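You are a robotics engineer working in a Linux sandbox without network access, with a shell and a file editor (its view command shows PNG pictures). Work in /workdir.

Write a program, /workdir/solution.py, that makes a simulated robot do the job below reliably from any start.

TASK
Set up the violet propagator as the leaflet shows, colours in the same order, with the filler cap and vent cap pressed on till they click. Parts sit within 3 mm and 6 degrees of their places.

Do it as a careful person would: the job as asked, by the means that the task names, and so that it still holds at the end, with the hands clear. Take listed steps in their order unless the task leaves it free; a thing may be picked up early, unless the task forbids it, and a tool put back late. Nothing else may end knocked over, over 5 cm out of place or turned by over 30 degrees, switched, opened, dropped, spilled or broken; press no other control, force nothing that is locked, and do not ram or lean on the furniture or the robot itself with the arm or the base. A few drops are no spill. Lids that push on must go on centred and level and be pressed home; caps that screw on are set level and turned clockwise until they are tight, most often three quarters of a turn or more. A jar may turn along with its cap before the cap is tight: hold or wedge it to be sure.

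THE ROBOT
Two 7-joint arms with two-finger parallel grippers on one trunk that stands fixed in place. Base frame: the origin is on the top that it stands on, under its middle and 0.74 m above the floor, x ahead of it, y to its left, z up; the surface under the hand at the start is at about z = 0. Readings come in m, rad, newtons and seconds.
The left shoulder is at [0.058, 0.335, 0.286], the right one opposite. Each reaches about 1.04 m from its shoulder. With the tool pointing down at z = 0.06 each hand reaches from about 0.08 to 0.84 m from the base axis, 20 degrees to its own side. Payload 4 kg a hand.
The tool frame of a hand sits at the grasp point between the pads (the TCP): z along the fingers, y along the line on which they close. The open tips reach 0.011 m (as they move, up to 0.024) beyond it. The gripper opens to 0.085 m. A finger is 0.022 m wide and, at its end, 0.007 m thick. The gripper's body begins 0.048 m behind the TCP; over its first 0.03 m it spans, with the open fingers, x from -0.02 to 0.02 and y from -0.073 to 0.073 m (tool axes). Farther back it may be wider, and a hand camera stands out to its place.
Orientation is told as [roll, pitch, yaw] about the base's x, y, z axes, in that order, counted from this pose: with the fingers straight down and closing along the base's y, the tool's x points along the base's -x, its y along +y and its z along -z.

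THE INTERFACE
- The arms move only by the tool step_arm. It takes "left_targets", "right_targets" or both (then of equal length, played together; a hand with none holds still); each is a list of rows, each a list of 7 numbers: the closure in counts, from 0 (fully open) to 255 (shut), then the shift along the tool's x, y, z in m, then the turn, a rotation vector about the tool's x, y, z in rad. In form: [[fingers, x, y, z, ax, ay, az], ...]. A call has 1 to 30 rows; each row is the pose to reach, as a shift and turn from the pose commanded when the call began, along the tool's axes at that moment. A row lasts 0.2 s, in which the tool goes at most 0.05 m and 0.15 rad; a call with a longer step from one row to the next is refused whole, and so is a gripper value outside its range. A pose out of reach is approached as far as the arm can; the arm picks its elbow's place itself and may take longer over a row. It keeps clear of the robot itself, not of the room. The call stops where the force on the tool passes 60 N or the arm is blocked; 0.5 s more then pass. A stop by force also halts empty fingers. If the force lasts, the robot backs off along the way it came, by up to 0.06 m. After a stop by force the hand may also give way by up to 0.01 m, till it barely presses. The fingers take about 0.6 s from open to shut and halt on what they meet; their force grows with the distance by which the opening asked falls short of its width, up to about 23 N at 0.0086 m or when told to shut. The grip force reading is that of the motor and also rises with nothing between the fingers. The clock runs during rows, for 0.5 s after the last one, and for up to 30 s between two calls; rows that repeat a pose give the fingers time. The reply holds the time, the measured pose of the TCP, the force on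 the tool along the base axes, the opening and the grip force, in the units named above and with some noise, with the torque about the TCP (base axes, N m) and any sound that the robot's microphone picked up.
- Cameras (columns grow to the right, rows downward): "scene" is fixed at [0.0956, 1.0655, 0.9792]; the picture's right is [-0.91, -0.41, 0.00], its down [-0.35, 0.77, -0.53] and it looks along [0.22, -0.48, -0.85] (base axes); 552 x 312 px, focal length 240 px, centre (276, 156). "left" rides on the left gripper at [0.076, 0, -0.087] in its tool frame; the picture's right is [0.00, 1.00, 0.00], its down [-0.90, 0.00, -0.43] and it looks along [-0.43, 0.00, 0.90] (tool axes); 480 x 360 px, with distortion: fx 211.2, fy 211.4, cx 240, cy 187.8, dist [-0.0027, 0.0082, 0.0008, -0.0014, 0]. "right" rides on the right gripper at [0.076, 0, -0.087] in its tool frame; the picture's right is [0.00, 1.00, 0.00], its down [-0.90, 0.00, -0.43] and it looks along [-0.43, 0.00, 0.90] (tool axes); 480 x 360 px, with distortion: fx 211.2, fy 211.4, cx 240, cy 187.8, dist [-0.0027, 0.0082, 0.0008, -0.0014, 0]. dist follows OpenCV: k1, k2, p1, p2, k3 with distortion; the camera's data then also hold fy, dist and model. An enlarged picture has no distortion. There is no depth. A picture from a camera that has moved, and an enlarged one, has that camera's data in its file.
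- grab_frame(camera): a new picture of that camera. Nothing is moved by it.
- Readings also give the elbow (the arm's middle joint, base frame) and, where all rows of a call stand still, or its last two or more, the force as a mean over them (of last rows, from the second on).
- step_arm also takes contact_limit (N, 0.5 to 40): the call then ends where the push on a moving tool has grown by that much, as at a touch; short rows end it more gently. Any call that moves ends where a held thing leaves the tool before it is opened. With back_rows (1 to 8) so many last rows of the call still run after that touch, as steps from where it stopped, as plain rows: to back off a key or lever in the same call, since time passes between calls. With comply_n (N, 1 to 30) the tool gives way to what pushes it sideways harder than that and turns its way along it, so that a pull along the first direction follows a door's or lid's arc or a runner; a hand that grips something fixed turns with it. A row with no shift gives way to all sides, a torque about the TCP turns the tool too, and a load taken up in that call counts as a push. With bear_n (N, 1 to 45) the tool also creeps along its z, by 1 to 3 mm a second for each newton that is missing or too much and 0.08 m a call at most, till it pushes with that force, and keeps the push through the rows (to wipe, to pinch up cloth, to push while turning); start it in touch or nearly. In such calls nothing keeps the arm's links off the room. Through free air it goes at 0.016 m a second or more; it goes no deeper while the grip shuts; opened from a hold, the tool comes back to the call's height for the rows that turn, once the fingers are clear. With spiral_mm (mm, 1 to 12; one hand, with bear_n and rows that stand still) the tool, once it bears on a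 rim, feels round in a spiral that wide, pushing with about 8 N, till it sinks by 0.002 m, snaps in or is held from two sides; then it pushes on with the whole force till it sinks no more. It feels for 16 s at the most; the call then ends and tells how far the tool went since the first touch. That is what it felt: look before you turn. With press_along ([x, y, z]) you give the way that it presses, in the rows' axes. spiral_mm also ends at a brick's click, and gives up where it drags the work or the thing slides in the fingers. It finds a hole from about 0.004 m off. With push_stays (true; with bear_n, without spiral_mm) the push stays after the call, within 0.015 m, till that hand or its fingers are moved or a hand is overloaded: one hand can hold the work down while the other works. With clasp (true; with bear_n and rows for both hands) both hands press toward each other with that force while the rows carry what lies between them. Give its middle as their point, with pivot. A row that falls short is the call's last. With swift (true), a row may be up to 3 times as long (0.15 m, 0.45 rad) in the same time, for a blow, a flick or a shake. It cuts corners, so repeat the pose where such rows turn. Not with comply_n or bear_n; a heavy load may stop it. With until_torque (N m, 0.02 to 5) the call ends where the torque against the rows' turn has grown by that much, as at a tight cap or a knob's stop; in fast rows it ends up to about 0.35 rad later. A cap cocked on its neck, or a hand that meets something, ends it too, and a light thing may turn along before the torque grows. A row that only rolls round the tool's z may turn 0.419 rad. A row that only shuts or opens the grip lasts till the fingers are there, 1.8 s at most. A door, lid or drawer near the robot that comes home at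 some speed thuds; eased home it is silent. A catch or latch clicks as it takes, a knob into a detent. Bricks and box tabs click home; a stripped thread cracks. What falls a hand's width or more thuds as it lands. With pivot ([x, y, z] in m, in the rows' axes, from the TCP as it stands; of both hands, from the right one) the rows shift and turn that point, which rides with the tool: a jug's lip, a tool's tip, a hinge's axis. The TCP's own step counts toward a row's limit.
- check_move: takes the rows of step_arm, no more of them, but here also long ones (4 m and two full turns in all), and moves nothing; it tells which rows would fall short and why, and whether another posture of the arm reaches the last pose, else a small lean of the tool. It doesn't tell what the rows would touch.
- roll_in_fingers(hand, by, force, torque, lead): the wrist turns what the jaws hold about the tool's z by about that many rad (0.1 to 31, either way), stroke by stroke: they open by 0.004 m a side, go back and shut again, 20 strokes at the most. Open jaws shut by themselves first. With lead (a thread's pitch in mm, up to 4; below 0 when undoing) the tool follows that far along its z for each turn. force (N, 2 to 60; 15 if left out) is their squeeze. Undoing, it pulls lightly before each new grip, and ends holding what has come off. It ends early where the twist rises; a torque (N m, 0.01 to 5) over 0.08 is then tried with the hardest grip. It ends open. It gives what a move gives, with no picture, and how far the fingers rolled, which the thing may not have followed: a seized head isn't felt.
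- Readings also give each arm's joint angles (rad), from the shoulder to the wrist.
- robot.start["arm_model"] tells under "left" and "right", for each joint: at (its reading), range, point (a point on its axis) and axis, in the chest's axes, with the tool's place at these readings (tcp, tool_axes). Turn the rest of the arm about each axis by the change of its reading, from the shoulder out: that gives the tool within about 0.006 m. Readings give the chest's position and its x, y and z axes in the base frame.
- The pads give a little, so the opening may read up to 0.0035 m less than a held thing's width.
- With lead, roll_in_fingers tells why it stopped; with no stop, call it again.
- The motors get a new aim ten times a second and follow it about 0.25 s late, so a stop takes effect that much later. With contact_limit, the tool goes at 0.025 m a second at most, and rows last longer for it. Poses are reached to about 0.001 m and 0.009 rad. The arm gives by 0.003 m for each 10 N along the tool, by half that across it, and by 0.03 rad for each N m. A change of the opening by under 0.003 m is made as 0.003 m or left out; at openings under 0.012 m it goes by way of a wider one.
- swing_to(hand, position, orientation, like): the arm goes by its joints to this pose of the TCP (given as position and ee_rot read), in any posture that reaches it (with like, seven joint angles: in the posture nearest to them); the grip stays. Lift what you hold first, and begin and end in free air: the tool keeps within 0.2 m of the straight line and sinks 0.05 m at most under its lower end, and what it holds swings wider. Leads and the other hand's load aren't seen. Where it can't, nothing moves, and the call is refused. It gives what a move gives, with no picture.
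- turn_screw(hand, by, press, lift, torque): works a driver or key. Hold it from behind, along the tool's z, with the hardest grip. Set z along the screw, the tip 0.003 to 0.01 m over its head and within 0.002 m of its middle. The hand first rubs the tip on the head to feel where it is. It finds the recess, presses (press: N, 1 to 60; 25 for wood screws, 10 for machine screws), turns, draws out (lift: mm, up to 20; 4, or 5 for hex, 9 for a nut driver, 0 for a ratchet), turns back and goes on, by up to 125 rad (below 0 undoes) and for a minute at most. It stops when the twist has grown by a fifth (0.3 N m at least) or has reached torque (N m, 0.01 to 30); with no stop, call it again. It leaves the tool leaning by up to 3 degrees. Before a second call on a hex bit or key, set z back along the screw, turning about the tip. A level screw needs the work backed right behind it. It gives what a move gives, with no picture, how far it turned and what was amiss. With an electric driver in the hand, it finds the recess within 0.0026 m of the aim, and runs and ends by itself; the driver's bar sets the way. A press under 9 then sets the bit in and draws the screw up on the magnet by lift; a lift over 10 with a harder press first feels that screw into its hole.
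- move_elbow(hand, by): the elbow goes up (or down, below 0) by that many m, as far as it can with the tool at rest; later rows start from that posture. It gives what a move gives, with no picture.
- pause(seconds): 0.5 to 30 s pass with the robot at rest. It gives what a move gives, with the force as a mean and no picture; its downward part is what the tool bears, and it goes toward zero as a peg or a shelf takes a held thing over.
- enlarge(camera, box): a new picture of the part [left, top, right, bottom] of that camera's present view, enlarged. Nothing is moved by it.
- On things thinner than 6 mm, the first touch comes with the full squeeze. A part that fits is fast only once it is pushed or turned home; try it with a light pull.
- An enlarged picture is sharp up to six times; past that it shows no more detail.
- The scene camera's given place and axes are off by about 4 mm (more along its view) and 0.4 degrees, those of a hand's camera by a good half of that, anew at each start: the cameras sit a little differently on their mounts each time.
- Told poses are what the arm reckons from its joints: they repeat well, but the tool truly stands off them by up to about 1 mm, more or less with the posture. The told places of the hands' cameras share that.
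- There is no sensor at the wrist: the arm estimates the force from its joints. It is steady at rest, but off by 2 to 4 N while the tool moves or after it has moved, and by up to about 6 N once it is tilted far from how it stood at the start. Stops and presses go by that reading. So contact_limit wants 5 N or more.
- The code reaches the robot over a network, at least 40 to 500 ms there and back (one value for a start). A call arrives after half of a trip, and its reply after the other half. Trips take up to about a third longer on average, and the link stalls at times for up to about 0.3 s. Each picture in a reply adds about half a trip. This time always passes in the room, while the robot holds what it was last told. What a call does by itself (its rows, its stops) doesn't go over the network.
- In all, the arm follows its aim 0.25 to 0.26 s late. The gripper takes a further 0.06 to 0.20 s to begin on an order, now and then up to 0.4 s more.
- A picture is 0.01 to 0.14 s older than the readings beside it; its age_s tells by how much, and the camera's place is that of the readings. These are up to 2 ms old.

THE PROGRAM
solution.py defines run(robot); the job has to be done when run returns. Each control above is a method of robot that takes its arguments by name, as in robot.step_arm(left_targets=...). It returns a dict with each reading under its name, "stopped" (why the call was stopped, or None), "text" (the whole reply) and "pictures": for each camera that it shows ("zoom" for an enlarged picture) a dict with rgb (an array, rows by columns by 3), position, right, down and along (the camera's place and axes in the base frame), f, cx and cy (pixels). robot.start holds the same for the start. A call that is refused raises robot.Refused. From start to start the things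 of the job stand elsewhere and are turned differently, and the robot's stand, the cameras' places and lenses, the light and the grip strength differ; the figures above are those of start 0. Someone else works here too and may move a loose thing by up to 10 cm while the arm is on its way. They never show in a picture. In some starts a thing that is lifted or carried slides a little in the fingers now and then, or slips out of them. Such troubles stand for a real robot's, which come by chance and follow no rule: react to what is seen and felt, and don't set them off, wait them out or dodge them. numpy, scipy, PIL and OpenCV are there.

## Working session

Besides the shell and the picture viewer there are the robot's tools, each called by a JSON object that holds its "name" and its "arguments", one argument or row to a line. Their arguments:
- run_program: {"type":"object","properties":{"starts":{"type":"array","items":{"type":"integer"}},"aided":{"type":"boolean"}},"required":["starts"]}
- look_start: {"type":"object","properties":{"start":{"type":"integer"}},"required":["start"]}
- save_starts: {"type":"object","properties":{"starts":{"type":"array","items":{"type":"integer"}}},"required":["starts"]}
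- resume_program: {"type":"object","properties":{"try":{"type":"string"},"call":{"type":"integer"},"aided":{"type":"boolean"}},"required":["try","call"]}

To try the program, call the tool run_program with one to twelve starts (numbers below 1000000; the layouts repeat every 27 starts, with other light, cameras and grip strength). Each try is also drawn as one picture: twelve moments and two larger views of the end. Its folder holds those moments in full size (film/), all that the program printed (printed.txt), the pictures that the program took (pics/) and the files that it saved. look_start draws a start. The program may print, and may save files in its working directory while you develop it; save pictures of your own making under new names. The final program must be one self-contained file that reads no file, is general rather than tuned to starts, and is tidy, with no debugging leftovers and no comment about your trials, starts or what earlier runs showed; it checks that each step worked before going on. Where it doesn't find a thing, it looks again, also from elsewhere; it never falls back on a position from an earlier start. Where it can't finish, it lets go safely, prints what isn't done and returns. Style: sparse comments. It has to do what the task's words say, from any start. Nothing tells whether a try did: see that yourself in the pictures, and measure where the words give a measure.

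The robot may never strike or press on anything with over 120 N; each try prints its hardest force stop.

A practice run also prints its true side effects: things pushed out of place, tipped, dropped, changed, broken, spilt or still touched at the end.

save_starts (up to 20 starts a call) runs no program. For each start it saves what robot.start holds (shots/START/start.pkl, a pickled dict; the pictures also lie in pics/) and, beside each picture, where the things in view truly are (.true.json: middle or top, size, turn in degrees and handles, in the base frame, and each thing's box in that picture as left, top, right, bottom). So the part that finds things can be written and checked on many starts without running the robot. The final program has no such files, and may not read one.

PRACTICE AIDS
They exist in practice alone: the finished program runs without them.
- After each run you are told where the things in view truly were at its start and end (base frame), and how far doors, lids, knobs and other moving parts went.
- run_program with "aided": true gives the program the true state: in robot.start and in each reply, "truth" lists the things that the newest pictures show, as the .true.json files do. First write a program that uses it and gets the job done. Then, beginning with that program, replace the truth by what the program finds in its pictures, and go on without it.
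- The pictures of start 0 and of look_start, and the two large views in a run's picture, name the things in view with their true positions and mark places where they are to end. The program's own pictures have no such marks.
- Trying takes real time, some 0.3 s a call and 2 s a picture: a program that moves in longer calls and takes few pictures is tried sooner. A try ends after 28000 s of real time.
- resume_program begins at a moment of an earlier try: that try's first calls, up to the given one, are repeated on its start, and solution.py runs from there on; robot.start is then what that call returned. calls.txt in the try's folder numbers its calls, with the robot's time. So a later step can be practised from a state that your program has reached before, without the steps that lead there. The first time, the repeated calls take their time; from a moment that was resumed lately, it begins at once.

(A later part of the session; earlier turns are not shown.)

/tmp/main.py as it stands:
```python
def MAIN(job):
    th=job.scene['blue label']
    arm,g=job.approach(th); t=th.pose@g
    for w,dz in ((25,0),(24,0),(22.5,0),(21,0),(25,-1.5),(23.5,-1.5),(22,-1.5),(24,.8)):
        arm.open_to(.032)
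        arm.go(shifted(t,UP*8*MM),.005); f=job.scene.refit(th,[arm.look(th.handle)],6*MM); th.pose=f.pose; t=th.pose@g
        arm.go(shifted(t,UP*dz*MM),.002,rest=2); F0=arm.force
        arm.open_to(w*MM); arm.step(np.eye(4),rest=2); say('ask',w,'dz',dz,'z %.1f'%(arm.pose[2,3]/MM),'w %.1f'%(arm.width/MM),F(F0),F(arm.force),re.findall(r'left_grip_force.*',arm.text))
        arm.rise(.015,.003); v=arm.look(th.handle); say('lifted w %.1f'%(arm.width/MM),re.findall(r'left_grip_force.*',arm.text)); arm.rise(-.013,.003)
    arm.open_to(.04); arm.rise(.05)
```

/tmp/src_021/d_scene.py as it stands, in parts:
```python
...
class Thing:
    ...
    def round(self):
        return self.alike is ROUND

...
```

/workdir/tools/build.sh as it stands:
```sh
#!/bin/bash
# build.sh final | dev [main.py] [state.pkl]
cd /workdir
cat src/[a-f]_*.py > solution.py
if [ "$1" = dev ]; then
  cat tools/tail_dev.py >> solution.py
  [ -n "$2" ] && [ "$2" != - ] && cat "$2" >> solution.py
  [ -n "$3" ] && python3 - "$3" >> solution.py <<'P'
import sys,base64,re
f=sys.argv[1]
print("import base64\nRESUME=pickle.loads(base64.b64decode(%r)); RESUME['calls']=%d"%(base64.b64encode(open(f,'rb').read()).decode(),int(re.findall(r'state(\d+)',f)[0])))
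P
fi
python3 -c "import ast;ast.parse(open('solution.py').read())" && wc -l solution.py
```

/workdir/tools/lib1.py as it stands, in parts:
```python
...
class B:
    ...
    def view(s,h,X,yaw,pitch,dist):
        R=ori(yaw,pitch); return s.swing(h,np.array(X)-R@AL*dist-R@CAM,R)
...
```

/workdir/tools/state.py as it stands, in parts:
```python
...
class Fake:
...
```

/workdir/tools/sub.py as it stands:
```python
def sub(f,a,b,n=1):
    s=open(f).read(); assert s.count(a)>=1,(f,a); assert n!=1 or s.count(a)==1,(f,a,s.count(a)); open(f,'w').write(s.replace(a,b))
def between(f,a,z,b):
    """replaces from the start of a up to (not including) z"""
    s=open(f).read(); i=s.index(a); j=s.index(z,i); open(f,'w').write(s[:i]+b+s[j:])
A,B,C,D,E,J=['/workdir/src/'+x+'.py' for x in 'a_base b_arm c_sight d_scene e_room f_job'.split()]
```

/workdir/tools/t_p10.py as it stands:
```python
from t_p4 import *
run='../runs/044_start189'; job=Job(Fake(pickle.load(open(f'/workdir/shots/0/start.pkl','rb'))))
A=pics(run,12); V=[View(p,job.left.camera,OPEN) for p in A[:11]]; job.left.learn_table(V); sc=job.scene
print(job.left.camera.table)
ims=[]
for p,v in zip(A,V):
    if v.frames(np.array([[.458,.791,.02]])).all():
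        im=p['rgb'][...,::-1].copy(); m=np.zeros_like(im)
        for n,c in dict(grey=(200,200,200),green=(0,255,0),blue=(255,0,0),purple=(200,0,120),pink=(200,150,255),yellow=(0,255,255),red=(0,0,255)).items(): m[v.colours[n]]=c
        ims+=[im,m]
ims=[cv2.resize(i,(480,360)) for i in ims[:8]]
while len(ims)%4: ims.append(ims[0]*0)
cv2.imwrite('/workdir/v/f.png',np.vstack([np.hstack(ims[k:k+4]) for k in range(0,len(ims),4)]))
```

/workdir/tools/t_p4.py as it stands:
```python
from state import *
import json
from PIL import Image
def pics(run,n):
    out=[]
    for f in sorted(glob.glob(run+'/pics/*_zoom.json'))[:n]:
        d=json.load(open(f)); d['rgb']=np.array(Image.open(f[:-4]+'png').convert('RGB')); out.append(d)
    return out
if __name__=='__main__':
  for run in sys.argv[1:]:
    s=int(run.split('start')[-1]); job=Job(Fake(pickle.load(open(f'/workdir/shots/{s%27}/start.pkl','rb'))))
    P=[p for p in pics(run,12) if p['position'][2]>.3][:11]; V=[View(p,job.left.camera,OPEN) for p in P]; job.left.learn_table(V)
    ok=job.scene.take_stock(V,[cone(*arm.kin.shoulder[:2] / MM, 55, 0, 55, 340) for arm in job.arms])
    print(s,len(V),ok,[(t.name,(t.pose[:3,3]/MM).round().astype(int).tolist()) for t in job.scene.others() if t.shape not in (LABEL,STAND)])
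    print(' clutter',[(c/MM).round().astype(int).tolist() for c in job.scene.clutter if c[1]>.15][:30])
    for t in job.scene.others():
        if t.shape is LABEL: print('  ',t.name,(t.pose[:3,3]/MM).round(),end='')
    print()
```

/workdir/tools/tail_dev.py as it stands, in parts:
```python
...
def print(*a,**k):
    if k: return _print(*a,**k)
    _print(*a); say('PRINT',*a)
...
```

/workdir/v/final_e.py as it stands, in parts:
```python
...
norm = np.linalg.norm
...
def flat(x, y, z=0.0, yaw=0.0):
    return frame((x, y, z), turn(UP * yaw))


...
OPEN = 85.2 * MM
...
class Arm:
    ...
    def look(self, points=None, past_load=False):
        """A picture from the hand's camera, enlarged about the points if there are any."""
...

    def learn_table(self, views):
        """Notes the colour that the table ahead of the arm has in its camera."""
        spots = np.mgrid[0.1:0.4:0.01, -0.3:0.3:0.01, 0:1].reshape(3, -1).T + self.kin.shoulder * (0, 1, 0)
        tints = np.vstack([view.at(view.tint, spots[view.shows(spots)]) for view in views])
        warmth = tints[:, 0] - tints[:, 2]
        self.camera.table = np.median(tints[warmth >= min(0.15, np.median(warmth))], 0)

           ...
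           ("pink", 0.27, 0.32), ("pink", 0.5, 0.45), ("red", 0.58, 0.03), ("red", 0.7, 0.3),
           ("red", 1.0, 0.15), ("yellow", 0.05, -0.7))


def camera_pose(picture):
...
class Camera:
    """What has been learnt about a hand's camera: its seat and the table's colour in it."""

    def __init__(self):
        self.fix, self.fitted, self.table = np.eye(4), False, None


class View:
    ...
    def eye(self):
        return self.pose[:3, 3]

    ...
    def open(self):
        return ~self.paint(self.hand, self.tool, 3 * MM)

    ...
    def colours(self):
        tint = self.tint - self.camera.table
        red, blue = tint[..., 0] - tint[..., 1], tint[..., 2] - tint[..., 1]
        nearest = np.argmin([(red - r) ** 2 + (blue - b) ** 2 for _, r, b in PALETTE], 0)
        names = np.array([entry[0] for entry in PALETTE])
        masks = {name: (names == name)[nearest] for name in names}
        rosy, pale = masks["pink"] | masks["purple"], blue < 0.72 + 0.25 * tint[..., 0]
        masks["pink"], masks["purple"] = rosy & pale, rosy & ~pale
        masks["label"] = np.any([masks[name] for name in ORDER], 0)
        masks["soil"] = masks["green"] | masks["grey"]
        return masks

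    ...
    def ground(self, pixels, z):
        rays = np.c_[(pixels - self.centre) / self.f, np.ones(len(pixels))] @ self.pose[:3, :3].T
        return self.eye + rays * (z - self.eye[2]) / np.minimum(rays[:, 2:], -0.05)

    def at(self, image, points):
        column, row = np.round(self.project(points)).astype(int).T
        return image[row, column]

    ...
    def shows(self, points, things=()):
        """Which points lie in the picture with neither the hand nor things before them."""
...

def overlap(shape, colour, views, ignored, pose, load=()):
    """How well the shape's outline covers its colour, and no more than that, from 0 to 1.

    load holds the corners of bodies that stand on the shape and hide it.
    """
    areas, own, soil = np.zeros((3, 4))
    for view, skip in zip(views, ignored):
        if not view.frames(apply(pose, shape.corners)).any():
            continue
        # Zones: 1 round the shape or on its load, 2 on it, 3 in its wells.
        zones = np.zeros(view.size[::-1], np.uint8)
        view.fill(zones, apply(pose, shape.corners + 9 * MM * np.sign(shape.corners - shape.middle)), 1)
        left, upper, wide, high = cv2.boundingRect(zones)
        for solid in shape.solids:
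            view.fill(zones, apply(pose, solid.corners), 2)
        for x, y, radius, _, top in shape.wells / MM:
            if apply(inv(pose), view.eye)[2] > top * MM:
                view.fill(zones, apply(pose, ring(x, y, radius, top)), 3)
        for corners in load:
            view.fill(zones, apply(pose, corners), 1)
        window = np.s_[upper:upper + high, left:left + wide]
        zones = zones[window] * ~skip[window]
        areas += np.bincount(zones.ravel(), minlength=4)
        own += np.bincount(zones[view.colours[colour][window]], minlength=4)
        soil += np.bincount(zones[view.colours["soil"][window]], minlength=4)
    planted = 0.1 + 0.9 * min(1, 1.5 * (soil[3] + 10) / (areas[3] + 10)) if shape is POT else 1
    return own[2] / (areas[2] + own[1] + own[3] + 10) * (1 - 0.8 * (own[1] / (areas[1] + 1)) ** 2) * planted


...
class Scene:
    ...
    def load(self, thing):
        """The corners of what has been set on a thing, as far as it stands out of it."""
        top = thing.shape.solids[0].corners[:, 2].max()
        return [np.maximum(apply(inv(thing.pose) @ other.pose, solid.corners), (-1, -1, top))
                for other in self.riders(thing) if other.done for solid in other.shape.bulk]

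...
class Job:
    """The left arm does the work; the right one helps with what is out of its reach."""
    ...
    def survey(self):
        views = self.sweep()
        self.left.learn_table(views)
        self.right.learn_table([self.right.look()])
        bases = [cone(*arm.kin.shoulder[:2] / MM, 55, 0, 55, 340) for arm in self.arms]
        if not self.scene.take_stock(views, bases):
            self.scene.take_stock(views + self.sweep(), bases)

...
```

```bash
cd /workdir; python3 - <<'P'
exec(open('/workdir/tools/sub.py').read())
sub(C,'''("red", 1.0, 0.15), ("yellow", 0.05, -0.7))
''','''("red", 1.0, 0.15), ("yellow", 0.05, -0.7))
BANDS = np.linspace(-0.3, 1.0, 14)
''')
sub(C,'''    """What has been learnt about a hand's camera: its seat and the table's colour in it."""

    def __init__(self):
        self.fix, self.fitted, self.table = np.eye(4), False, None
''','''    """What has been learnt about a hand's camera: its seat, the table's colour in it and where that is warmer."""

    def __init__(self):
        self.fix, self.fitted, self.table, self.glow = np.eye(4), False, None, 0 * BANDS
''')
sub(C,'''        tint = self.tint - self.camera.table
''','''        pixels = np.stack(np.meshgrid(*np.linspace(0, self.size - 1, 24).T), -1).reshape(-1, 2)
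        glow = np.interp(self.ground(pixels, 0.03)[:, 1], BANDS, self.camera.glow).reshape(24, 24)
        tint = self.tint - self.camera.table - cv2.resize(glow, self.size)[..., None] * (0.35, 0, -0.65)
''')
sub(C,'''def overlap(shape, colour,''','''def warmth_along(views):
    """How warm the light is in each of the bands that run across the table."""
    spots = np.mgrid[0.1:0.45:0.01, -0.45:1.05:0.01, 0:1].reshape(3, -1).T
    seen = [spots[view.shows(spots)] for view in views]
    warmth = np.vstack([view.at(view.tint, points) for view, points in zip(views, seen)]) @ (1, 0, -1)
    y = np.vstack(seen)[:, 1]
    return np.array([np.percentile(warmth[np.argsort(np.abs(y - band))[:len(y) // 8]], 65) for band in BANDS])


def overlap(shape, colour,''')
sub(B,'''    def learn_table(self, views):
        """Notes the colour that the table ahead of the arm has in its camera."""
''','''    def learn_table(self, views, light):
        """Notes the colour that the table ahead of the arm has in its camera, and where the light is warmer."""
        self.camera.glow = np.maximum(light - np.interp(self.kin.shoulder[1], BANDS, light) - 0.06, 0)
''')
sub(J,'''        self.left.learn_table(views)
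        self.right.learn_table([self.right.look()])
''','''        light = warmth_along(views)
        self.left.learn_table(views, light)
        self.right.learn_table([self.right.look()], light)
''')
P
cd tools; sed -i 's/learn_table(V)/learn_table(V,warmth_along(V))/' t_p4.py t_p10.py; cat > t_p12.py <<'P'
from t_p4 import *
def truth(s):
    o={}
    for f in glob.glob(f'/workdir/shots/{s%27}/pics/*.true.json'):
        d=json.load(open(f)); d=d if isinstance(d,list) else d.get('things',d)
        for t in d: o[t['name']]=t
    return o
N={'pot holder':'holder','water trough':'trough','pink pot':'pink pot','blue pot':'blue pot','yellow pot':'yellow pot','purple pot':'purple pot','filler cap':'filler cap','vent cap':'vent cap'}
np.set_printoptions(linewidth=200)
for run in sys.argv[1:]:
    s=int(run.split('start')[-1]); job=Job(Fake(pickle.load(open(f'/workdir/shots/{s%27}/start.pkl','rb'))))
    P=[p for p in pics(run,11) if p['position'][2]>.3][:11]
    if len(P)<8: continue
    cam=job.left.camera; V=[View(p,cam,OPEN) for p in P]; L=warmth_along(V); job.left.learn_table(V,L); job.right.learn_table(V[:1],L); g=cam.glow; T=truth(s); R=[]
    for glow in (0*g,g):
        cam.glow=glow
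        for v in V: v.__dict__.pop('colours',None)
        R.append([overlap(job.scene[n].shape,job.scene[n].colour,V,[~v.open for v in V],flat(*T[k]['centre'][:2],0,np.radians(T[k]['yaw']))) if k in T else 0 for k,n in N.items()])
    print(s,(g[3:]*100).round().astype(int),'R%.2f'%job.right.camera.glow.max(),' '.join('%.2f>%.2f'%ab for ab in zip(*R)),flush=True)
P
export OMP_NUM_THREADS=1 OPENBLAS_NUM_THREADS=1; (timeout 75 python3 t_p4.py ../runs/044_start189 > /tmp/a1 2>&1) & timeout 75 python3 t_p12.py ../runs/044_start189 ../runs/044_start19* ../runs/044_start225 ../runs/04[123]_* ../runs/038_*  ../runs/03[4567]_* 2>&1 | tail -60; wait; cat /tmp/a1
```

```text
189 [ 0  0  0  0  0  0 17 19 23 22 19] R0.38 0.20>0.77 0.89>0.90 0.19>0.19 0.41>0.41 0.18>0.18 0.44>0.44 0.68>0.68 0.71>0.73
190 [0 0 0 0 0 2 5 2 0 0 0] R0.14 0.87>0.88 0.92>0.92 0.37>0.39 0.41>0.41 0.16>0.16 0.39>0.39 0.76>0.75 0.74>0.74
191 [0 0 0 0 0 0 0 0 0 0 0] R0.09 0.86>0.86 0.91>0.91 0.22>0.22 0.30>0.30 0.29>0.29 0.41>0.41 0.62>0.62 0.74>0.74
192 [ 0  0  0  0  0  5 10 11 12 19 18] R0.32 0.72>0.84 0.93>0.93 0.25>0.26 0.39>0.40 0.20>0.20 0.44>0.44 0.79>0.78 0.76>0.78
225 [0 0 0 0 0 0 3 3 3 6 6] R0.13 0.85>0.85 0.93>0.93 0.34>0.34 0.53>0.53 0.28>0.28 0.45>0.45 0.79>0.79 0.73>0.73
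176 [ 0  0  0  0  0  0  0 15 14 12 11] R0.20 0.78>0.77 0.91>0.91 0.29>0.29 0.45>0.45 0.17>0.17 0.47>0.47 0.83>0.83 0.71>0.76
178 [0 0 0 0 0 0 2 3 0 0 0] R0.06 0.87>0.87 0.93>0.93 0.14>0.17 0.47>0.47 0.25>0.25 0.44>0.44 0.71>0.71 0.58>0.58
179 [0 0 0 0 0 0 0 0 0 0 0] R0.02 0.83>0.83 0.92>0.92 0.28>0.28 0.19>0.19 0.43>0.43 0.25>0.25 0.68>0.68 0.68>0.68
180 [0 0 0 0 0 1 4 4 3 0 0] R0.12 0.74>0.74 0.92>0.92 0.18>0.20 0.54>0.54 0.40>0.40 0.39>0.39 0.72>0.71 0.69>0.69
184 [0 0 0 0 0 0 0 4 7 0 0] R0.12 0.75>0.74 0.90>0.90 0.07>0.07 0.17>0.17 0.14>0.14 0.19>0.19 0.54>0.54 0.62>0.62
185 [ 0  0  0  0  0  8  9 12 17 14 14] R0.29 0.76>0.74 0.91>0.91 0.22>0.25 0.43>0.43 0.32>0.32 0.22>0.22 0.60>0.56 0.65>0.67
186 [0 0 0 0 0 0 0 1 4 3 0] R0.08 0.88>0.89 0.94>0.94 0.41>0.41 0.36>0.36 0.32>0.32 0.24>0.24 0.00>0.00 0.77>0.77
187 [0 0 0 0 0 0 3 2 0 2 1] R0.17 0.85>0.85 0.91>0.91 0.29>0.29 0.56>0.56 0.16>0.16 0.47>0.47 0.66>0.66 0.75>0.75
205 [0 0 0 0 0 0 0 0 0 0 0] R0.17 0.84>0.84 0.94>0.94 0.15>0.15 0.38>0.38 0.19>0.19 0.44>0.44 0.77>0.77 0.70>0.70
193 [0 0 0 0 0 0 0 0 6 7 7] R0.21 0.86>0.86 0.94>0.94 0.30>0.30 0.34>0.34 0.12>0.12 0.37>0.37 0.84>0.84 0.75>0.75
196 [0 0 0 0 0 0 0 0 6 9 9] R0.37 0.84>0.84 0.94>0.94 0.31>0.31 0.41>0.41 0.29>0.29 0.33>0.33 0.54>0.54 0.73>0.73
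198 [ 0  0  0  0  0  0  5  6  9 12 12] R0.17 0.75>0.78 0.90>0.91 0.40>0.40 0.40>0.40 0.22>0.22 0.38>0.38 0.59>0.59 0.58>0.58
211 [0 0 0 0 0 0 0 0 0 0 0] R0.03 0.84>0.84 0.91>0.91 0.16>0.16 0.34>0.34 0.29>0.29 0.48>0.48 0.69>0.69 0.76>0.76
166 [0 0 0 0 0 0 0 1 6 7 7] R0.22 0.83>0.85 0.93>0.94 0.24>0.24 0.28>0.28 0.11>0.11 0.35>0.35 0.84>0.84 0.72>0.72
172 [ 0  0  0  0  0  0  6 12 14  0  0] R0.17 0.87>0.88 0.93>0.94 0.17>0.20 0.25>0.25 0.08>0.08 0.41>0.41 0.79>0.78 0.74>0.77
173 [ 0  0  0  0  0  0 12 12  8 11 11] R0.18 0.85>0.89 0.92>0.92 0.36>0.36 0.31>0.31 0.28>0.28 0.31>0.31 0.78>0.78 0.74>0.76
174 [ 0  0  0  0  0  2  7 20 16  0  0] R0.41 0.81>0.81 0.90>0.90 0.58>0.58 0.47>0.47 0.55>0.55 0.59>0.59 0.73>0.73 0.74>0.74
165 [0 0 0 0 0 0 3 4 0 7 6] R0.27 0.84>0.84 0.93>0.93 0.32>0.32 0.41>0.41 0.18>0.18 0.48>0.48 0.68>0.67 0.74>0.74
167 [0 0 0 0 0 0 2 3 3 4 5] R0.17 0.71>0.71 0.92>0.93 0.13>0.14 0.32>0.32 0.18>0.18 0.22>0.22 0.67>0.67 0.67>0.67
168 [0 0 0 0 0 2 5 0 2 0 0] R0.19 0.84>0.84 0.91>0.91 0.29>0.29 0.52>0.52 0.07>0.07 0.44>0.44 0.60>0.60 0.73>0.73
169 [0 0 0 0 0 0 0 0 6 9 9] R0.23 0.82>0.83 0.93>0.93 0.25>0.25 0.44>0.44 0.24>0.24 0.14>0.14 0.58>0.58 0.70>0.70
170 [0 0 0 0 0 0 7 6 0 1 0] R0.22 0.89>0.89 0.91>0.91 0.38>0.38 0.45>0.45 0.36>0.36 0.35>0.35 0.73>0.73 0.73>0.73
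171 [ 0  0  0  0  0  0  4  7 11 14 14] R0.19 0.80>0.82 0.93>0.93 0.44>0.44 0.53>0.53 0.32>0.32 0.43>0.43 0.83>0.83 0.71>0.71
189 11 True [('trough', [246, 508, 0]), ('holder', [458, 786, 0]), ('pink pot', [315, 255, 0]), ('blue pot', [627, 155, 0]), ('yellow pot', [311, 349, 0]), ('purple pot', [199, 346, 0]), ('filler cap', [250, 739, 0]), ('dome', [259, 958, 0]), ('vent cap', [414, 686, 0])]
 clutter []
   pink label [417. 193.   8.]   blue label [429. 272.   8.]   yellow label [411. 154.   8.]   purple label [423. 233.   8.]
```

```bash
cd /workdir; tools/build.sh final; awk 'length>120' solution.py | wc -l; for d in runs/04* runs/03[4-9]*; do echo $d $(grep -c 'right' $d/calls.txt) $(ls $d/pics 2>/dev/null| wc -l); done | sort -k2 -n -r | head -8; grep right runs/044_start190/calls.txt | head -8 | cut -c1-160; ls runs/044_start190/pics | head -4; cat runs/044_start190/pics/$(ls runs/044_start190/pics | grep zoom.json | head -1)
```

```text
2019 solution.py
0
runs/044_start225 0 248
runs/044_start192 0 262
runs/044_start191 0 250
runs/044_start190 0 260
runs/044_start189 0 448
runs/043_start211 0 256
runs/043_start198 0 346
runs/043_start196 0 342
000_left.json
000_left.png
000_right.json
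000_right.png
{"position": [0.2623, 0.0073, 0.4511], "right": [-0.8457, -0.5336, -0.0026], "down": [-0.4929, 0.7795, 0.3867], "along": [-0.2043, 0.3283, -0.9222], "f": 210.9, "cx": 238.9, "cy": 187.1, "age_s": 0.029}
```

```bash
cd /workdir; head -12 runs/044_start190/calls.txt | cut -c1-200; cd tools; cat > t_p13.py <<'P'
from t_p4 import *
np.set_printoptions(linewidth=200,suppress=True)
for run in sys.argv[1:]:
    s=int(run.split('start')[-1]); job=Job(Fake(pickle.load(open(f'/workdir/shots/{s%27}/start.pkl','rb'))))
    A=pics(run,12)
    if len(A)<12 or A[11]['position'][1]>0: continue
    V=[View(p,job.left.camera,OPEN) for p in A[:11]]; L=warmth_along(V); job.left.learn_table(V,L)
    R=View(A[11],job.right.camera,OPEN); job.right.learn_table([R],L); cam=job.right.camera
    st=pickle.load(open(f'/workdir/shots/{s%27}/start.pkl','rb'))
    d=json.load(open(run+'/pics/000_right.json')); d['rgb']=np.array(Image.open(run+'/pics/000_right.png').convert('RGB')); S=View(d,cam,OPEN)
    row=[]
    for y in (-.3,0,.2,.4):
        q=np.mgrid[0.1:0.45:0.01,y-.08:y+.08:0.01,0:1].reshape(3,-1).T; q=q[S.shows(q)]
        if len(q)>30: row.append('y%.1f %5.2f-%.2f'%(y,np.percentile((S.at(S.tint,q)-cam.table)@(1,0,-1),65),np.interp(y,BANDS,cam.glow)))
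    print(s,' '.join(row),flush=True)
P
export OMP_NUM_THREADS=1 OPENBLAS_NUM_THREADS=1; timeout 60 python3 t_p13.py ../runs/04[1234]_* ../runs/038_*
```

```text
1 6.7 s swing_to
2 10.0 s swing_to
3 13.4 s swing_to
4 17.7 s swing_to
5 21.9 s swing_to
6 21.9 s enlarge
7 24.0 s swing_to
8 24.1 s enlarge
9 26.1 s swing_to
10 27.8 s swing_to
11 27.9 s enlarge
12 30.4 s swing_to
176 y-0.3 -0.08-0.00 y0.0  0.01-0.00 y0.2  0.07-0.01 y0.4  0.04-0.00
178 y-0.3  0.00-0.00 y0.0  0.02-0.00 y0.2  0.07-0.00 y0.4  0.09-0.00
179 y-0.3 -0.02-0.00 y0.0  0.02-0.00 y0.2  0.07-0.00
180 y-0.3 -0.02-0.00 y0.0  0.00-0.00 y0.2  0.06-0.02 y0.4  0.05-0.01
184 y-0.3 -0.06-0.00 y0.0  0.02-0.00 y0.2  0.09-0.01 y0.4  0.07-0.00
185 y-0.3  0.02-0.00 y0.0  0.03-0.00 y0.2  0.13-0.08 y0.4  0.07-0.07
186 y-0.3  0.05-0.00 y0.0  0.04-0.00 y0.2  0.10-0.00 y0.4  0.06-0.00
187 y-0.3  0.06-0.00 y0.0  0.07-0.00 y0.2  0.20-0.06 y0.4  0.22-0.07
205 y-0.3  0.05-0.00 y0.0  0.12-0.03 y0.2  0.19-0.07 y0.4  0.25-0.14
193 y-0.3 -0.07-0.00 y0.0  0.07-0.03 y0.2  0.12-0.08 y0.4  0.11-0.11
196 y-0.3  0.30-0.00 y0.0  0.16-0.08 y0.2  0.17-0.20 y0.4  0.19-0.23
198 y-0.3 -0.07-0.00 y0.0  0.01-0.00 y0.2  0.02-0.00 y0.4  0.06-0.00
211 y-0.3  0.01-0.00 y0.0  0.10-0.01 y0.2  0.12-0.02 y0.4  0.13-0.01
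189 y-0.3  0.03-0.00 y0.0  0.05-0.00 y0.2  0.16-0.05 y0.4  0.25-0.10
190 y-0.3  0.02-0.00 y0.0  0.03-0.00 y0.2  0.15-0.03 y0.4  0.18-0.04
191 y-0.3  0.03-0.00 y0.0  0.05-0.00 y0.2  0.11-0.01 y0.4  0.14-0.03
192 y-0.3  0.01-0.00 y0.0  0.05-0.00 y0.2  0.16-0.05 y0.4  0.23-0.10
225 y-0.3 -0.08-0.00 y0.0  0.03-0.00 y0.2  0.03-0.01 y0.4  0.05-0.01
166 y-0.3 -0.05-0.00 y0.0  0.09-0.02 y0.2  0.16-0.06 y0.4  0.22-0.12
172 y-0.3  0.05-0.00 y0.0  0.00-0.00 y0.2  0.10-0.00 y0.4  0.02-0.00
173 y-0.3 -0.06-0.00 y0.0 -0.01-0.00 y0.2  0.06-0.00 y0.4  0.08-0.01
174 y-0.3  0.08-0.00 y0.0  0.03-0.00 y0.2 -0.47-0.12
```

```bash
cd /workdir; cp solution.py v/final_f.py; md5sum solution.py
```

```text
0744ac85b2939c00ef8889c1ed36da56  solution.py
```

{"name": "run_program", "arguments": {
  "starts": [189,194,195,197,216]
}}

```text
start 189: the program ran to its end; ended at 745 s after 344 calls; force stops 0; side effects: none; picture: runs/045_start189/film.png
truly, at the start (base frame, m): water trough middle [0.247, 0.51, 0.024], turned -179.0 degrees; pot holder middle [0.458, 0.791, 0.034], turned -1.0 degrees; pink pot middle [0.317, 0.257, 0.037], turned 30.0 degrees; pink plant label middle [0.42, 0.192, 0.03], turned -99.0 degrees; blue pot middle [0.631, 0.157, 0.037], turned -62.0 degrees; blue plant label middle [0.433, 0.271, 0.03], turned -99.0 degrees; yellow pot middle [0.312, 0.351, 0.037], turned -43.0 degrees; yellow plant label middle [0.414, 0.152, 0.03], turned -99.0 degrees; purple pot middle [0.198, 0.349, 0.037], turned -34.0 degrees; purple plant label middle [0.425, 0.231, 0.03], turned -99.0 degrees; clear dome middle [0.253, 0.963, 0.048], turned -8.0 degrees; filler cap middle [0.248, 0.742, 0.008], turned -116.0 degrees; vent cap middle [0.415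, 0.691, 0.007], turned -111.0 degrees; hanger hook middle [0.395, 0.015, 0.071], turned -90.0 degrees; hook block middle [0.395, 0.015, 0.01], turned -90.0 degrees; ant moat middle [0.285, 0.015, 0.013], turned -90.0 degrees
truly, at the end (base frame, m): water trough middle [0.247, 0.51, 0.024], turned -179.0 degrees; pot holder middle [0.248, 0.511, 0.038], turned -179.0 degrees; pink pot middle [0.367, 0.5, 0.048], turned 62.0 degrees; pink plant label middle [0.365, 0.549, 0.066], turned 1.0 degrees; blue pot middle [0.295, 0.498, 0.048], turned 6.0 degrees; blue plant label middle [0.296, 0.547, 0.066], turned 0.0 degrees; yellow pot middle [0.2, 0.496, 0.048], turned 13.0 degrees; yellow plant label middle [0.2, 0.545, 0.066], turned 1.0 degrees; purple pot middle [0.131, 0.496, 0.048], turned 76.0 degrees; purple plant label middle [0.129, 0.544, 0.066], turned 1.0 degrees; clear dome middle [0.247, 0.511, 0.088], turned 1.0 degrees; filler cap middle [0.248, 0.545, 0.052], turned -135.0 degrees; vent cap middle [0.247, 0.511, 0.134], turned -90.0 degrees; nectar dish middle [0.35, -0.37, 0.048], turned -90.0 degrees
The propagator is set up.

start 194: the program ran to its end; ended at 705 s after 349 calls; force stops 0; side effects: none; picture: runs/045_start194/film.png
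truly, at the start (base frame, m): water trough middle [0.339, 0.663, 0.024], turned -90.0 degrees; pot holder middle [0.328, 0.923, 0.034], turned 2.0 degrees; pink pot middle [0.17, 0.595, 0.037], turned -63.0 degrees; pink plant label middle [0.275, 0.298, 0.03], turned -86.0 degrees; blue pot middle [0.172, 0.311, 0.037], turned -9.0 degrees; blue plant label middle [0.27, 0.377, 0.03], turned -86.0 degrees; yellow pot middle [0.185, 0.39, 0.037], turned 166.0 degrees; yellow plant label middle [0.278, 0.258, 0.03], turned -86.0 degrees; purple pot middle [0.004, 0.478, 0.037], turned 131.0 degrees; purple plant label middle [0.271, 0.337, 0.03], turned -86.0 degrees; clear dome middle [0.293, 1.105, 0.048], turned -13.0 degrees; filler cap middle [0.082, 0.661, 0.008], turned -139.0 degrees; vent cap middle [0.211, 0.506, 0.007], turned 15.0 degrees; hanger hook middle [0.295, 0.115, 0.071], turned -90.0 degrees; hook block middle [0.295, 0.115, 0.01], turned -90.0 degrees; perch ring middle [0.26, -0.045, 0.006], turned -90.0 degrees
truly, at the end (base frame, m): water trough middle [0.342, 0.658, 0.024], turned -90.0 degrees; pot holder middle [0.343, 0.658, 0.038], turned -90.0 degrees; pink pot middle [0.358, 0.776, 0.048], turned -69.0 degrees; pink plant label middle [0.306, 0.777, 0.066], turned -90.0 degrees; blue pot middle [0.357, 0.706, 0.048], turned 75.0 degrees; blue plant label middle [0.305, 0.706, 0.066], turned -90.0 degrees; yellow pot middle [0.357, 0.61, 0.048], turned 72.0 degrees; yellow plant label middle [0.308, 0.611, 0.066], turned -90.0 degrees; purple pot middle [0.357, 0.54, 0.048], turned -7.0 degrees; purple plant label middle [0.309, 0.541, 0.066], turned 90.0 degrees; clear dome middle [0.341, 0.657, 0.088], turned -90.0 degrees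; filler cap middle [0.309, 0.658, 0.052], turned 145.0 degrees; vent cap middle [0.341, 0.657, 0.134], turned -9.0 degrees; nectar dish middle [0.25, -0.27, 0.048], turned -90.0 degrees
The propagator is set up.

start 195: the program ran to its end; ended at 703 s after 339 calls; force stops 0; side effects: none; picture: runs/045_start195/film.png
truly, at the start (base frame, m): water trough middle [0.393, 0.192, 0.024], turned -86.0 degrees; pot holder middle [0.272, 0.471, 0.034], turned 14.0 degrees; pink pot middle [0.102, 0.212, 0.037], turned 37.0 degrees; pink plant label middle [0.4, -0.143, 0.03], turned -117.0 degrees; blue pot middle [0.127, -0.113, 0.037], turned 104.0 degrees; blue plant label middle [0.436, -0.072, 0.03], turned -117.0 degrees; yellow pot middle [0.252, 0.133, 0.037], turned -50.0 degrees; yellow plant label middle [0.382, -0.179, 0.03], turned -117.0 degrees; purple pot middle [0.209, -0.056, 0.037], turned 121.0 degrees; purple plant label middle [0.417, -0.107, 0.03], turned -117.0 degrees; clear dome middle [0.337, 0.657, 0.048], turned 177.0 degrees; filler cap middle [0.156, 0.014, 0.008], turned -49.0 degrees; vent cap middle [0.299, -0.05, 0.007], turned -47.0 degrees; propagator leaflet middle [0.581, 0.2, 0.133], turned -90.0 degrees; label stand middle [0.408, -0.125, 0.011], turned -117.0 degrees; hanger hook middle [0.345, -0.335, 0.071], turned -90.0 degrees
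truly, at the end (base frame, m): water trough middle [0.392, 0.191, 0.024], turned -87.0 degrees; pot holder middle [0.393, 0.192, 0.038], turned -87.0 degrees; pink pot middle [0.399, 0.31, 0.048], turned 158.0 degrees; pink plant label middle [0.349, 0.307, 0.066], turned -87.0 degrees; blue pot middle [0.404, 0.241, 0.048], turned -165.0 degrees; blue plant label middle [0.354, 0.238, 0.066], turned -87.0 degrees; yellow pot middle [0.409, 0.145, 0.048], turned 18.0 degrees; yellow plant label middle [0.36, 0.142, 0.066], turned -87.0 degrees; purple pot middle [0.413, 0.075, 0.048], turned 164.0 degrees; purple plant label middle [0.363, 0.071, 0.066], turned -87.0 degrees; clear dome middle [0.392, 0.19, 0.088], turned 93.0 degrees; filler cap middle [0.359, 0.19, 0.052], turned -11.0 degrees; vent cap middle [0.392, 0.19, 0.134], turned -3.0 degrees; hanger hook middle [0.345, -0.335, 0.071], turned -90.0 degrees; ant moat middle [0.235, -0.335, 0.013], turned -90.0 degrees; hook block middle [0.345, -0.335, 0.01], turned -90.0 degrees
The propagator is set up.

start 197: the program ran to its end; ended at 705 s after 355 calls; force stops 0; side effects: none; picture: runs/045_start197/film.png
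truly, at the start (base frame, m): water trough middle [0.395, 0.308, 0.024], turned -89.0 degrees; pot holder middle [0.304, 0.548, 0.034], turned 0.0 degrees; pink pot middle [0.197, -0.029, 0.037], turned 77.0 degrees; pink plant label middle [0.445, -0.03, 0.03], turned -106.0 degrees; blue pot middle [0.173, 0.217, 0.037], turned -178.0 degrees; blue plant label middle [0.468, 0.047, 0.03], turned -106.0 degrees; yellow pot middle [0.257, 0.312, 0.037], turned 118.0 degrees; yellow plant label middle [0.434, -0.068, 0.03], turned -106.0 degrees; purple pot middle [0.299, 0.026, 0.037], turned 143.0 degrees; purple plant label middle [0.455, 0.009, 0.03], turned -106.0 degrees; clear dome middle [0.25, 0.735, 0.048], turned 19.0 degrees; filler cap middle [0.29, 0.158, 0.008], turned -81.0 degrees; vent cap middle [0.23, 0.436, 0.007], turned 76.0 degrees; label stand middle [0.45, -0.01, 0.011], turned -106.0 degrees; hanger hook middle [0.345, -0.235, 0.071], turned -90.0 degrees; propagator leaflet middle [0.589, 0.313, 0.133], turned -89.0 degrees
truly, at the end (base frame, m): water trough middle [0.397, 0.312, 0.024], turned -90.0 degrees; pot holder middle [0.396, 0.313, 0.038], turned -90.0 degrees; pink pot middle [0.41, 0.431, 0.048], turned 156.0 degrees; pink plant label middle [0.361, 0.431, 0.066], turned -90.0 degrees; blue pot middle [0.409, 0.361, 0.048], turned -62.0 degrees; blue plant label middle [0.36, 0.361, 0.066], turned -90.0 degrees; yellow pot middle [0.41, 0.265, 0.048], turned 88.0 degrees; yellow plant label middle [0.36, 0.265, 0.066], turned -90.0 degrees; purple pot middle [0.41, 0.196, 0.048], turned 165.0 degrees; purple plant label middle [0.36, 0.195, 0.066], turned -90.0 degrees; clear dome middle [0.397, 0.313, 0.088], turned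 -90.0 degrees; filler cap middle [0.362, 0.313, 0.052], turned -45.0 degrees; vent cap middle [0.397, 0.313, 0.134], turned -22.0 degrees; hanger hook middle [0.345, -0.235, 0.071], turned -90.0 degrees; perch ring middle [0.31, -0.395, 0.006], turned -90.0 degrees
Trying again: the vent cap is not where it was.
The propagator is set up.

start 216: the program ran to its end; ended at 766 s after 353 calls; force stops 0; side effects: none; picture: runs/045_start216/film.png
truly, at the start (base frame, m): water trough middle [0.247, 0.51, 0.024], turned -179.0 degrees; pot holder middle [0.458, 0.791, 0.034], turned -1.0 degrees; pink pot middle [0.317, 0.257, 0.037], turned 30.0 degrees; pink plant label middle [0.42, 0.192, 0.03], turned -99.0 degrees; blue pot middle [0.631, 0.157, 0.037], turned -62.0 degrees; blue plant label middle [0.433, 0.271, 0.03], turned -99.0 degrees; yellow pot middle [0.312, 0.351, 0.037], turned -43.0 degrees; yellow plant label middle [0.414, 0.152, 0.03], turned -99.0 degrees; purple pot middle [0.198, 0.349, 0.037], turned -34.0 degrees; purple plant label middle [0.425, 0.231, 0.03], turned -99.0 degrees; clear dome middle [0.253, 0.963, 0.048], turned -8.0 degrees; filler cap middle [0.248, 0.742, 0.008], turned -116.0 degrees; vent cap middle [0.415, 0.691, 0.007], turned -111.0 degrees; hanger hook middle [0.395, 0.015, 0.071], turned -90.0 degrees; hook block middle [0.395, 0.015, 0.01], turned -90.0 degrees; ant moat middle [0.285, 0.015, 0.013], turned -90.0 degrees
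truly, at the end (base frame, m): water trough middle [0.252, 0.508, 0.024], turned -179.0 degrees; pot holder middle [0.253, 0.509, 0.038], turned -179.0 degrees; pink pot middle [0.372, 0.498, 0.048], turned 71.0 degrees; pink plant label middle [0.371, 0.547, 0.066], turned 1.0 degrees; blue pot middle [0.301, 0.496, 0.048], turned 50.0 degrees; blue plant label middle [0.3, 0.545, 0.066], turned 1.0 degrees; yellow pot middle [0.205, 0.493, 0.048], turned 16.0 degrees; yellow plant label middle [0.205, 0.542, 0.066], turned 1.0 degrees; purple pot middle [0.135, 0.493, 0.048], turned 82.0 degrees; purple plant label middle [0.134, 0.541, 0.066], turned 1.0 degrees; clear dome middle [0.253, 0.508, 0.088], turned 1.0 degrees; filler cap middle [0.252, 0.543, 0.052], turned -129.0 degrees; vent cap middle [0.253, 0.508, 0.134], turned -120.0 degrees; nectar dish middle [0.35, -0.37, 0.048], turned -90.0 degrees
The propagator is set up.
```

{"name": "run_program", "arguments": {
  "starts": [202,204,208,209]
}}

```text
start 202: the program ran to its end; ended at 711 s after 337 calls; force stops 0; side effects: none; picture: runs/046_start202/film.png
truly, at the start (base frame, m): water trough middle [0.452, 0.326, 0.024], turned -90.0 degrees; pot holder middle [0.359, 0.634, 0.034], turned 1.0 degrees; pink pot middle [0.233, 0.215, 0.037], turned -86.0 degrees; pink plant label middle [0.4, -0.001, 0.03], turned -89.0 degrees; blue pot middle [0.102, 0.031, 0.037], turned -89.0 degrees; blue plant label middle [0.398, 0.079, 0.03], turned -89.0 degrees; yellow pot middle [0.266, 0.133, 0.037], turned 39.0 degrees; yellow plant label middle [0.4, -0.041, 0.03], turned -89.0 degrees; purple pot middle [0.287, 0.036, 0.037], turned -30.0 degrees; purple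 plant label middle [0.398, 0.039, 0.03], turned -89.0 degrees; clear dome middle [0.469, 0.795, 0.048], turned -11.0 degrees; filler cap middle [0.286, 0.431, 0.008], turned -55.0 degrees; vent cap middle [0.321, 0.34, 0.007], turned -101.0 degrees; label stand middle [0.399, 0.019, 0.011], turned -89.0 degrees; propagator leaflet middle [0.637, 0.321, 0.133], turned -88.0 degrees; hanger hook middle [0.395, -0.185, 0.071], turned -90.0 degrees
truly, at the end (base frame, m): water trough middle [0.452, 0.326, 0.024], turned -90.0 degrees; pot holder middle [0.452, 0.327, 0.038], turned -90.0 degrees; pink pot middle [0.467, 0.446, 0.048], turned -107.0 degrees; pink plant label middle [0.417, 0.446, 0.066], turned -90.0 degrees; blue pot middle [0.466, 0.375, 0.048], turned 7.0 degrees; blue plant label middle [0.415, 0.377, 0.066], turned -91.0 degrees; yellow pot middle [0.467, 0.278, 0.048], turned 68.0 degrees; yellow plant label middle [0.415, 0.279, 0.066], turned -90.0 degrees; purple pot middle [0.466, 0.208, 0.048], turned 17.0 degrees; purple plant label middle [0.414, 0.209, 0.066], turned -90.0 degrees; clear dome middle [0.452, 0.326, 0.088], turned 90.0 degrees; filler cap middle [0.418, 0.327, 0.052], turned -90.0 degrees; vent cap middle [0.452, 0.326, 0.134], turned -108.0 degrees; hanger hook middle [0.395, -0.185, 0.071], turned -90.0 degrees
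The propagator is set up.

start 204: the program ran to its end; ended at 637 s after 322 calls; force stops 0; side effects: none; picture: runs/046_start204/film.png
truly, at the start (base frame, m): water trough middle [0.45, 0.154, 0.024], turned -91.0 degrees; pot holder middle [0.364, 0.405, 0.034], turned -2.0 degrees; pink pot middle [0.217, 0.01, 0.037], turned 165.0 degrees; pink plant label middle [0.445, -0.151, 0.03], turned -82.0 degrees; blue pot middle [0.358, -0.225, 0.037], turned 5.0 degrees; blue plant label middle [0.434, -0.072, 0.03], turned -82.0 degrees; yellow pot middle [0.325, 0.216, 0.037], turned -173.0 degrees; yellow plant label middle [0.451, -0.191, 0.03], turned -82.0 degrees; purple pot middle [0.531, -0.16, 0.037], turned 53.0 degrees; purple plant label middle [0.438, -0.112, 0.03], turned -82.0 degrees; clear dome middle [0.332, 0.601, 0.048], turned -3.0 degrees; filler cap middle [0.252, 0.174, 0.008], turned 13.0 degrees; vent cap middle [0.146, 0.217, 0.007], turned -169.0 degrees; label stand middle [0.442, -0.131, 0.011], turned -82.0 degrees; propagator leaflet middle [0.634, 0.164, 0.133], turned -90.0 degrees; hanger hook middle [0.395, -0.385, 0.071], turned -90.0 degrees
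truly, at the end (base frame, m): water trough middle [0.451, 0.154, 0.024], turned -91.0 degrees; pot holder middle [0.452, 0.155, 0.038], turned -91.0 degrees; pink pot middle [0.469, 0.272, 0.048], turned -145.0 degrees; pink plant label middle [0.418, 0.274, 0.066], turned -91.0 degrees; blue pot middle [0.468, 0.203, 0.048], turned 56.0 degrees; blue plant label middle [0.415, 0.206, 0.066], turned -92.0 degrees; yellow pot middle [0.464, 0.107, 0.048], turned -152.0 degrees; yellow plant label middle [0.416, 0.108, 0.066], turned -91.0 degrees; purple pot middle [0.462, 0.037, 0.048], turned 66.0 degrees; purple plant label middle [0.413, 0.038, 0.066], turned -92.0 degrees; clear dome middle [0.452, 0.154, 0.088], turned -91.0 degrees; filler cap middle [0.418, 0.156, 0.052], turned 9.0 degrees; vent cap middle [0.452, 0.154, 0.134], turned -87.0 degrees; hanger hook middle [0.395, -0.385, 0.071], turned -90.0 degrees; ant moat middle [0.285, -0.385, 0.013], turned -90.0 degrees
truly, parts that move: door lever turns from 0 (shut) to 40 (open) degrees: -0 at the start, -0 to -0 on the way, -0 at the end
The propagator is set up.

start 208: the program ran to its end; ended at 762 s after 353 calls; force stops 0; side effects: none; picture: runs/046_start208/film.png
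truly, at the start (base frame, m): water trough middle [0.393, 0.583, 0.024], turned -88.0 degrees; pot holder middle [0.289, 0.829, 0.034], turned 2.0 degrees; pink pot middle [0.219, 0.465, 0.037], turned -179.0 degrees; pink plant label middle [0.409, 0.286, 0.03], turned -105.0 degrees; blue pot middle [0.326, 0.24, 0.037], turned 177.0 degrees; blue plant label middle [0.429, 0.364, 0.03], turned -105.0 degrees; yellow pot middle [0.235, 0.72, 0.037], turned 168.0 degrees; yellow plant label middle [0.399, 0.248, 0.03], turned -105.0 degrees; purple pot middle [0.473, 0.146, 0.037], turned 177.0 degrees; purple plant label middle [0.418, 0.325, 0.03], turned -105.0 degrees; clear dome middle [0.166, 1.03, 0.048], turned 15.0 degrees; filler cap middle [0.255, 0.594, 0.008], turned -160.0 degrees; vent cap middle [0.233, 0.54, 0.007], turned 95.0 degrees; hanger hook middle [0.345, 0.065, 0.071], turned -90.0 degrees; propagator leaflet middle [0.587, 0.575, 0.133], turned -92.0 degrees; hook block middle [0.345, 0.065, 0.01], turned -90.0 degrees
truly, at the end (base frame, m): water trough middle [0.393, 0.584, 0.024], turned -88.0 degrees; pot holder middle [0.392, 0.585, 0.038], turned -88.0 degrees; pink pot middle [0.402, 0.703, 0.048], turned -171.0 degrees; pink plant label middle [0.353, 0.702, 0.066], turned -88.0 degrees; blue pot middle [0.405, 0.633, 0.048], turned -133.0 degrees; blue plant label middle [0.34, 0.618, 0.053], turned -177.0 degrees; yellow pot middle [0.408, 0.536, 0.048], turned 141.0 degrees; yellow plant label middle [0.358, 0.536, 0.066], turned -88.0 degrees; purple pot middle [0.41, 0.468, 0.048], turned -141.0 degrees; purple plant label middle [0.36, 0.465, 0.066], turned -88.0 degrees; clear dome middle [0.392, 0.584, 0.088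], turned -88.0 degrees; filler cap middle [0.358, 0.584, 0.052], turned -169.0 degrees; vent cap middle [0.392, 0.584, 0.134], turned 162.0 degrees; nectar dish middle [0.3, -0.32, 0.048], turned -90.0 degrees
Trying again: the holder is not where it was.
The propagator is set up.

start 209: the program ran to its end; ended at 718 s after 368 calls; force stops 0; side effects: none; picture: runs/046_start209/film.png
truly, at the start (base frame, m): water trough middle [0.447, 0.535, 0.024], turned -87.0 degrees; pot holder middle [0.33, 0.83, 0.034], turned 8.0 degrees; pink pot middle [0.169, 0.254, 0.037], turned 116.0 degrees; pink plant label middle [0.485, 0.196, 0.03], turned -95.0 degrees; blue pot middle [0.325, 0.375, 0.037], turned 155.0 degrees; blue plant label middle [0.492, 0.276, 0.03], turned -95.0 degrees; yellow pot middle [0.225, 0.364, 0.037], turned 128.0 degrees; yellow plant label middle [0.482, 0.156, 0.03], turned -95.0 degrees; purple pot middle [0.324, 0.279, 0.037], turned -120.0 degrees; purple plant label middle [0.487, 0.236, 0.03], turned -95.0 degrees; clear dome middle [0.298, 0.981, 0.048], turned 2.0 degrees; filler cap middle [0.325, 0.71, 0.008], turned 180.0 degrees; vent cap middle [0.272, 0.534, 0.007], turned -73.0 degrees; propagator leaflet middle [0.641, 0.538, 0.133], turned -90.0 degrees; hanger hook middle [0.395, 0.015, 0.071], turned -90.0 degrees; hook block middle [0.395, 0.015, 0.01], turned -90.0 degrees
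truly, at the end (base frame, m): water trough middle [0.447, 0.535, 0.024], turned -87.0 degrees; pot holder middle [0.447, 0.536, 0.038], turned -87.0 degrees; pink pot middle [0.456, 0.654, 0.048], turned -32.0 degrees; pink plant label middle [0.405, 0.653, 0.066], turned -87.0 degrees; blue pot middle [0.458, 0.584, 0.048], turned 169.0 degrees; blue plant label middle [0.41, 0.584, 0.066], turned -87.0 degrees; yellow pot middle [0.463, 0.489, 0.048], turned 47.0 degrees; yellow plant label middle [0.411, 0.484, 0.066], turned -87.0 degrees; purple pot middle [0.465, 0.419, 0.048], turned -79.0 degrees; purple plant label middle [0.417, 0.416, 0.066], turned -88.0 degrees; clear dome middle [0.447, 0.536, 0.088], turned -87.0 degrees; filler cap middle [0.413, 0.534, 0.052], turned 173.0 degrees; vent cap middle [0.447, 0.536, 0.134], turned -72.0 degrees; nectar dish middle [0.35, -0.37, 0.048], turned -90.0 degrees
Trying again: the dome is not where it was.
The propagator is set up.
```

```bash
cd /workdir; grep -n "^SLOT_Y\|SLOT_Y =" src/*.py; R=runs/046_start208; ls $R/pics | grep -c zoom.png; python3 - <<'P'
import glob,json,cv2,numpy as np
R='/workdir/runs/046_start208'
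F=sorted(glob.glob(R+'/pics/*_zoom.json')); ims=[]
for f in F:
    d=json.load(open(f)); p=np.array([.356,.632,.06])-d['position']
    z=p@d['along']
    if z<=0 or np.linalg.norm(p)>.3: continue
    u,v=p@d['right']/z*d['f']+d['cx'],p@d['down']/z*d['f']+d['cy']
    im=cv2.imread(f[:-4]+'png'); h,w=im.shape[:2]
    if not(0<u<w and 0<v<h): continue
    r=0.055/z*d['f']; M=np.array([[110/r,0,110-u*110/r],[0,110/r,110-v*110/r]])
    c=cv2.warpAffine(im,M,(220,220)); c=np.clip(255*(c/255)**.7,0,255).astype(np.uint8)
    cv2.putText(c,f.split('/')[-1][:3],(2,16),0,.6,(0,255,255),2); ims.append(c)
print(len(ims)); ims=ims[-48:]
while len(ims)%8: ims.append(ims[0]*0)
cv2.imwrite('/workdir/v/f.png',np.vstack([np.hstack(ims[k:k+8]) for k in range(0,len(ims),8)]))
P
```

```text
129
37
```

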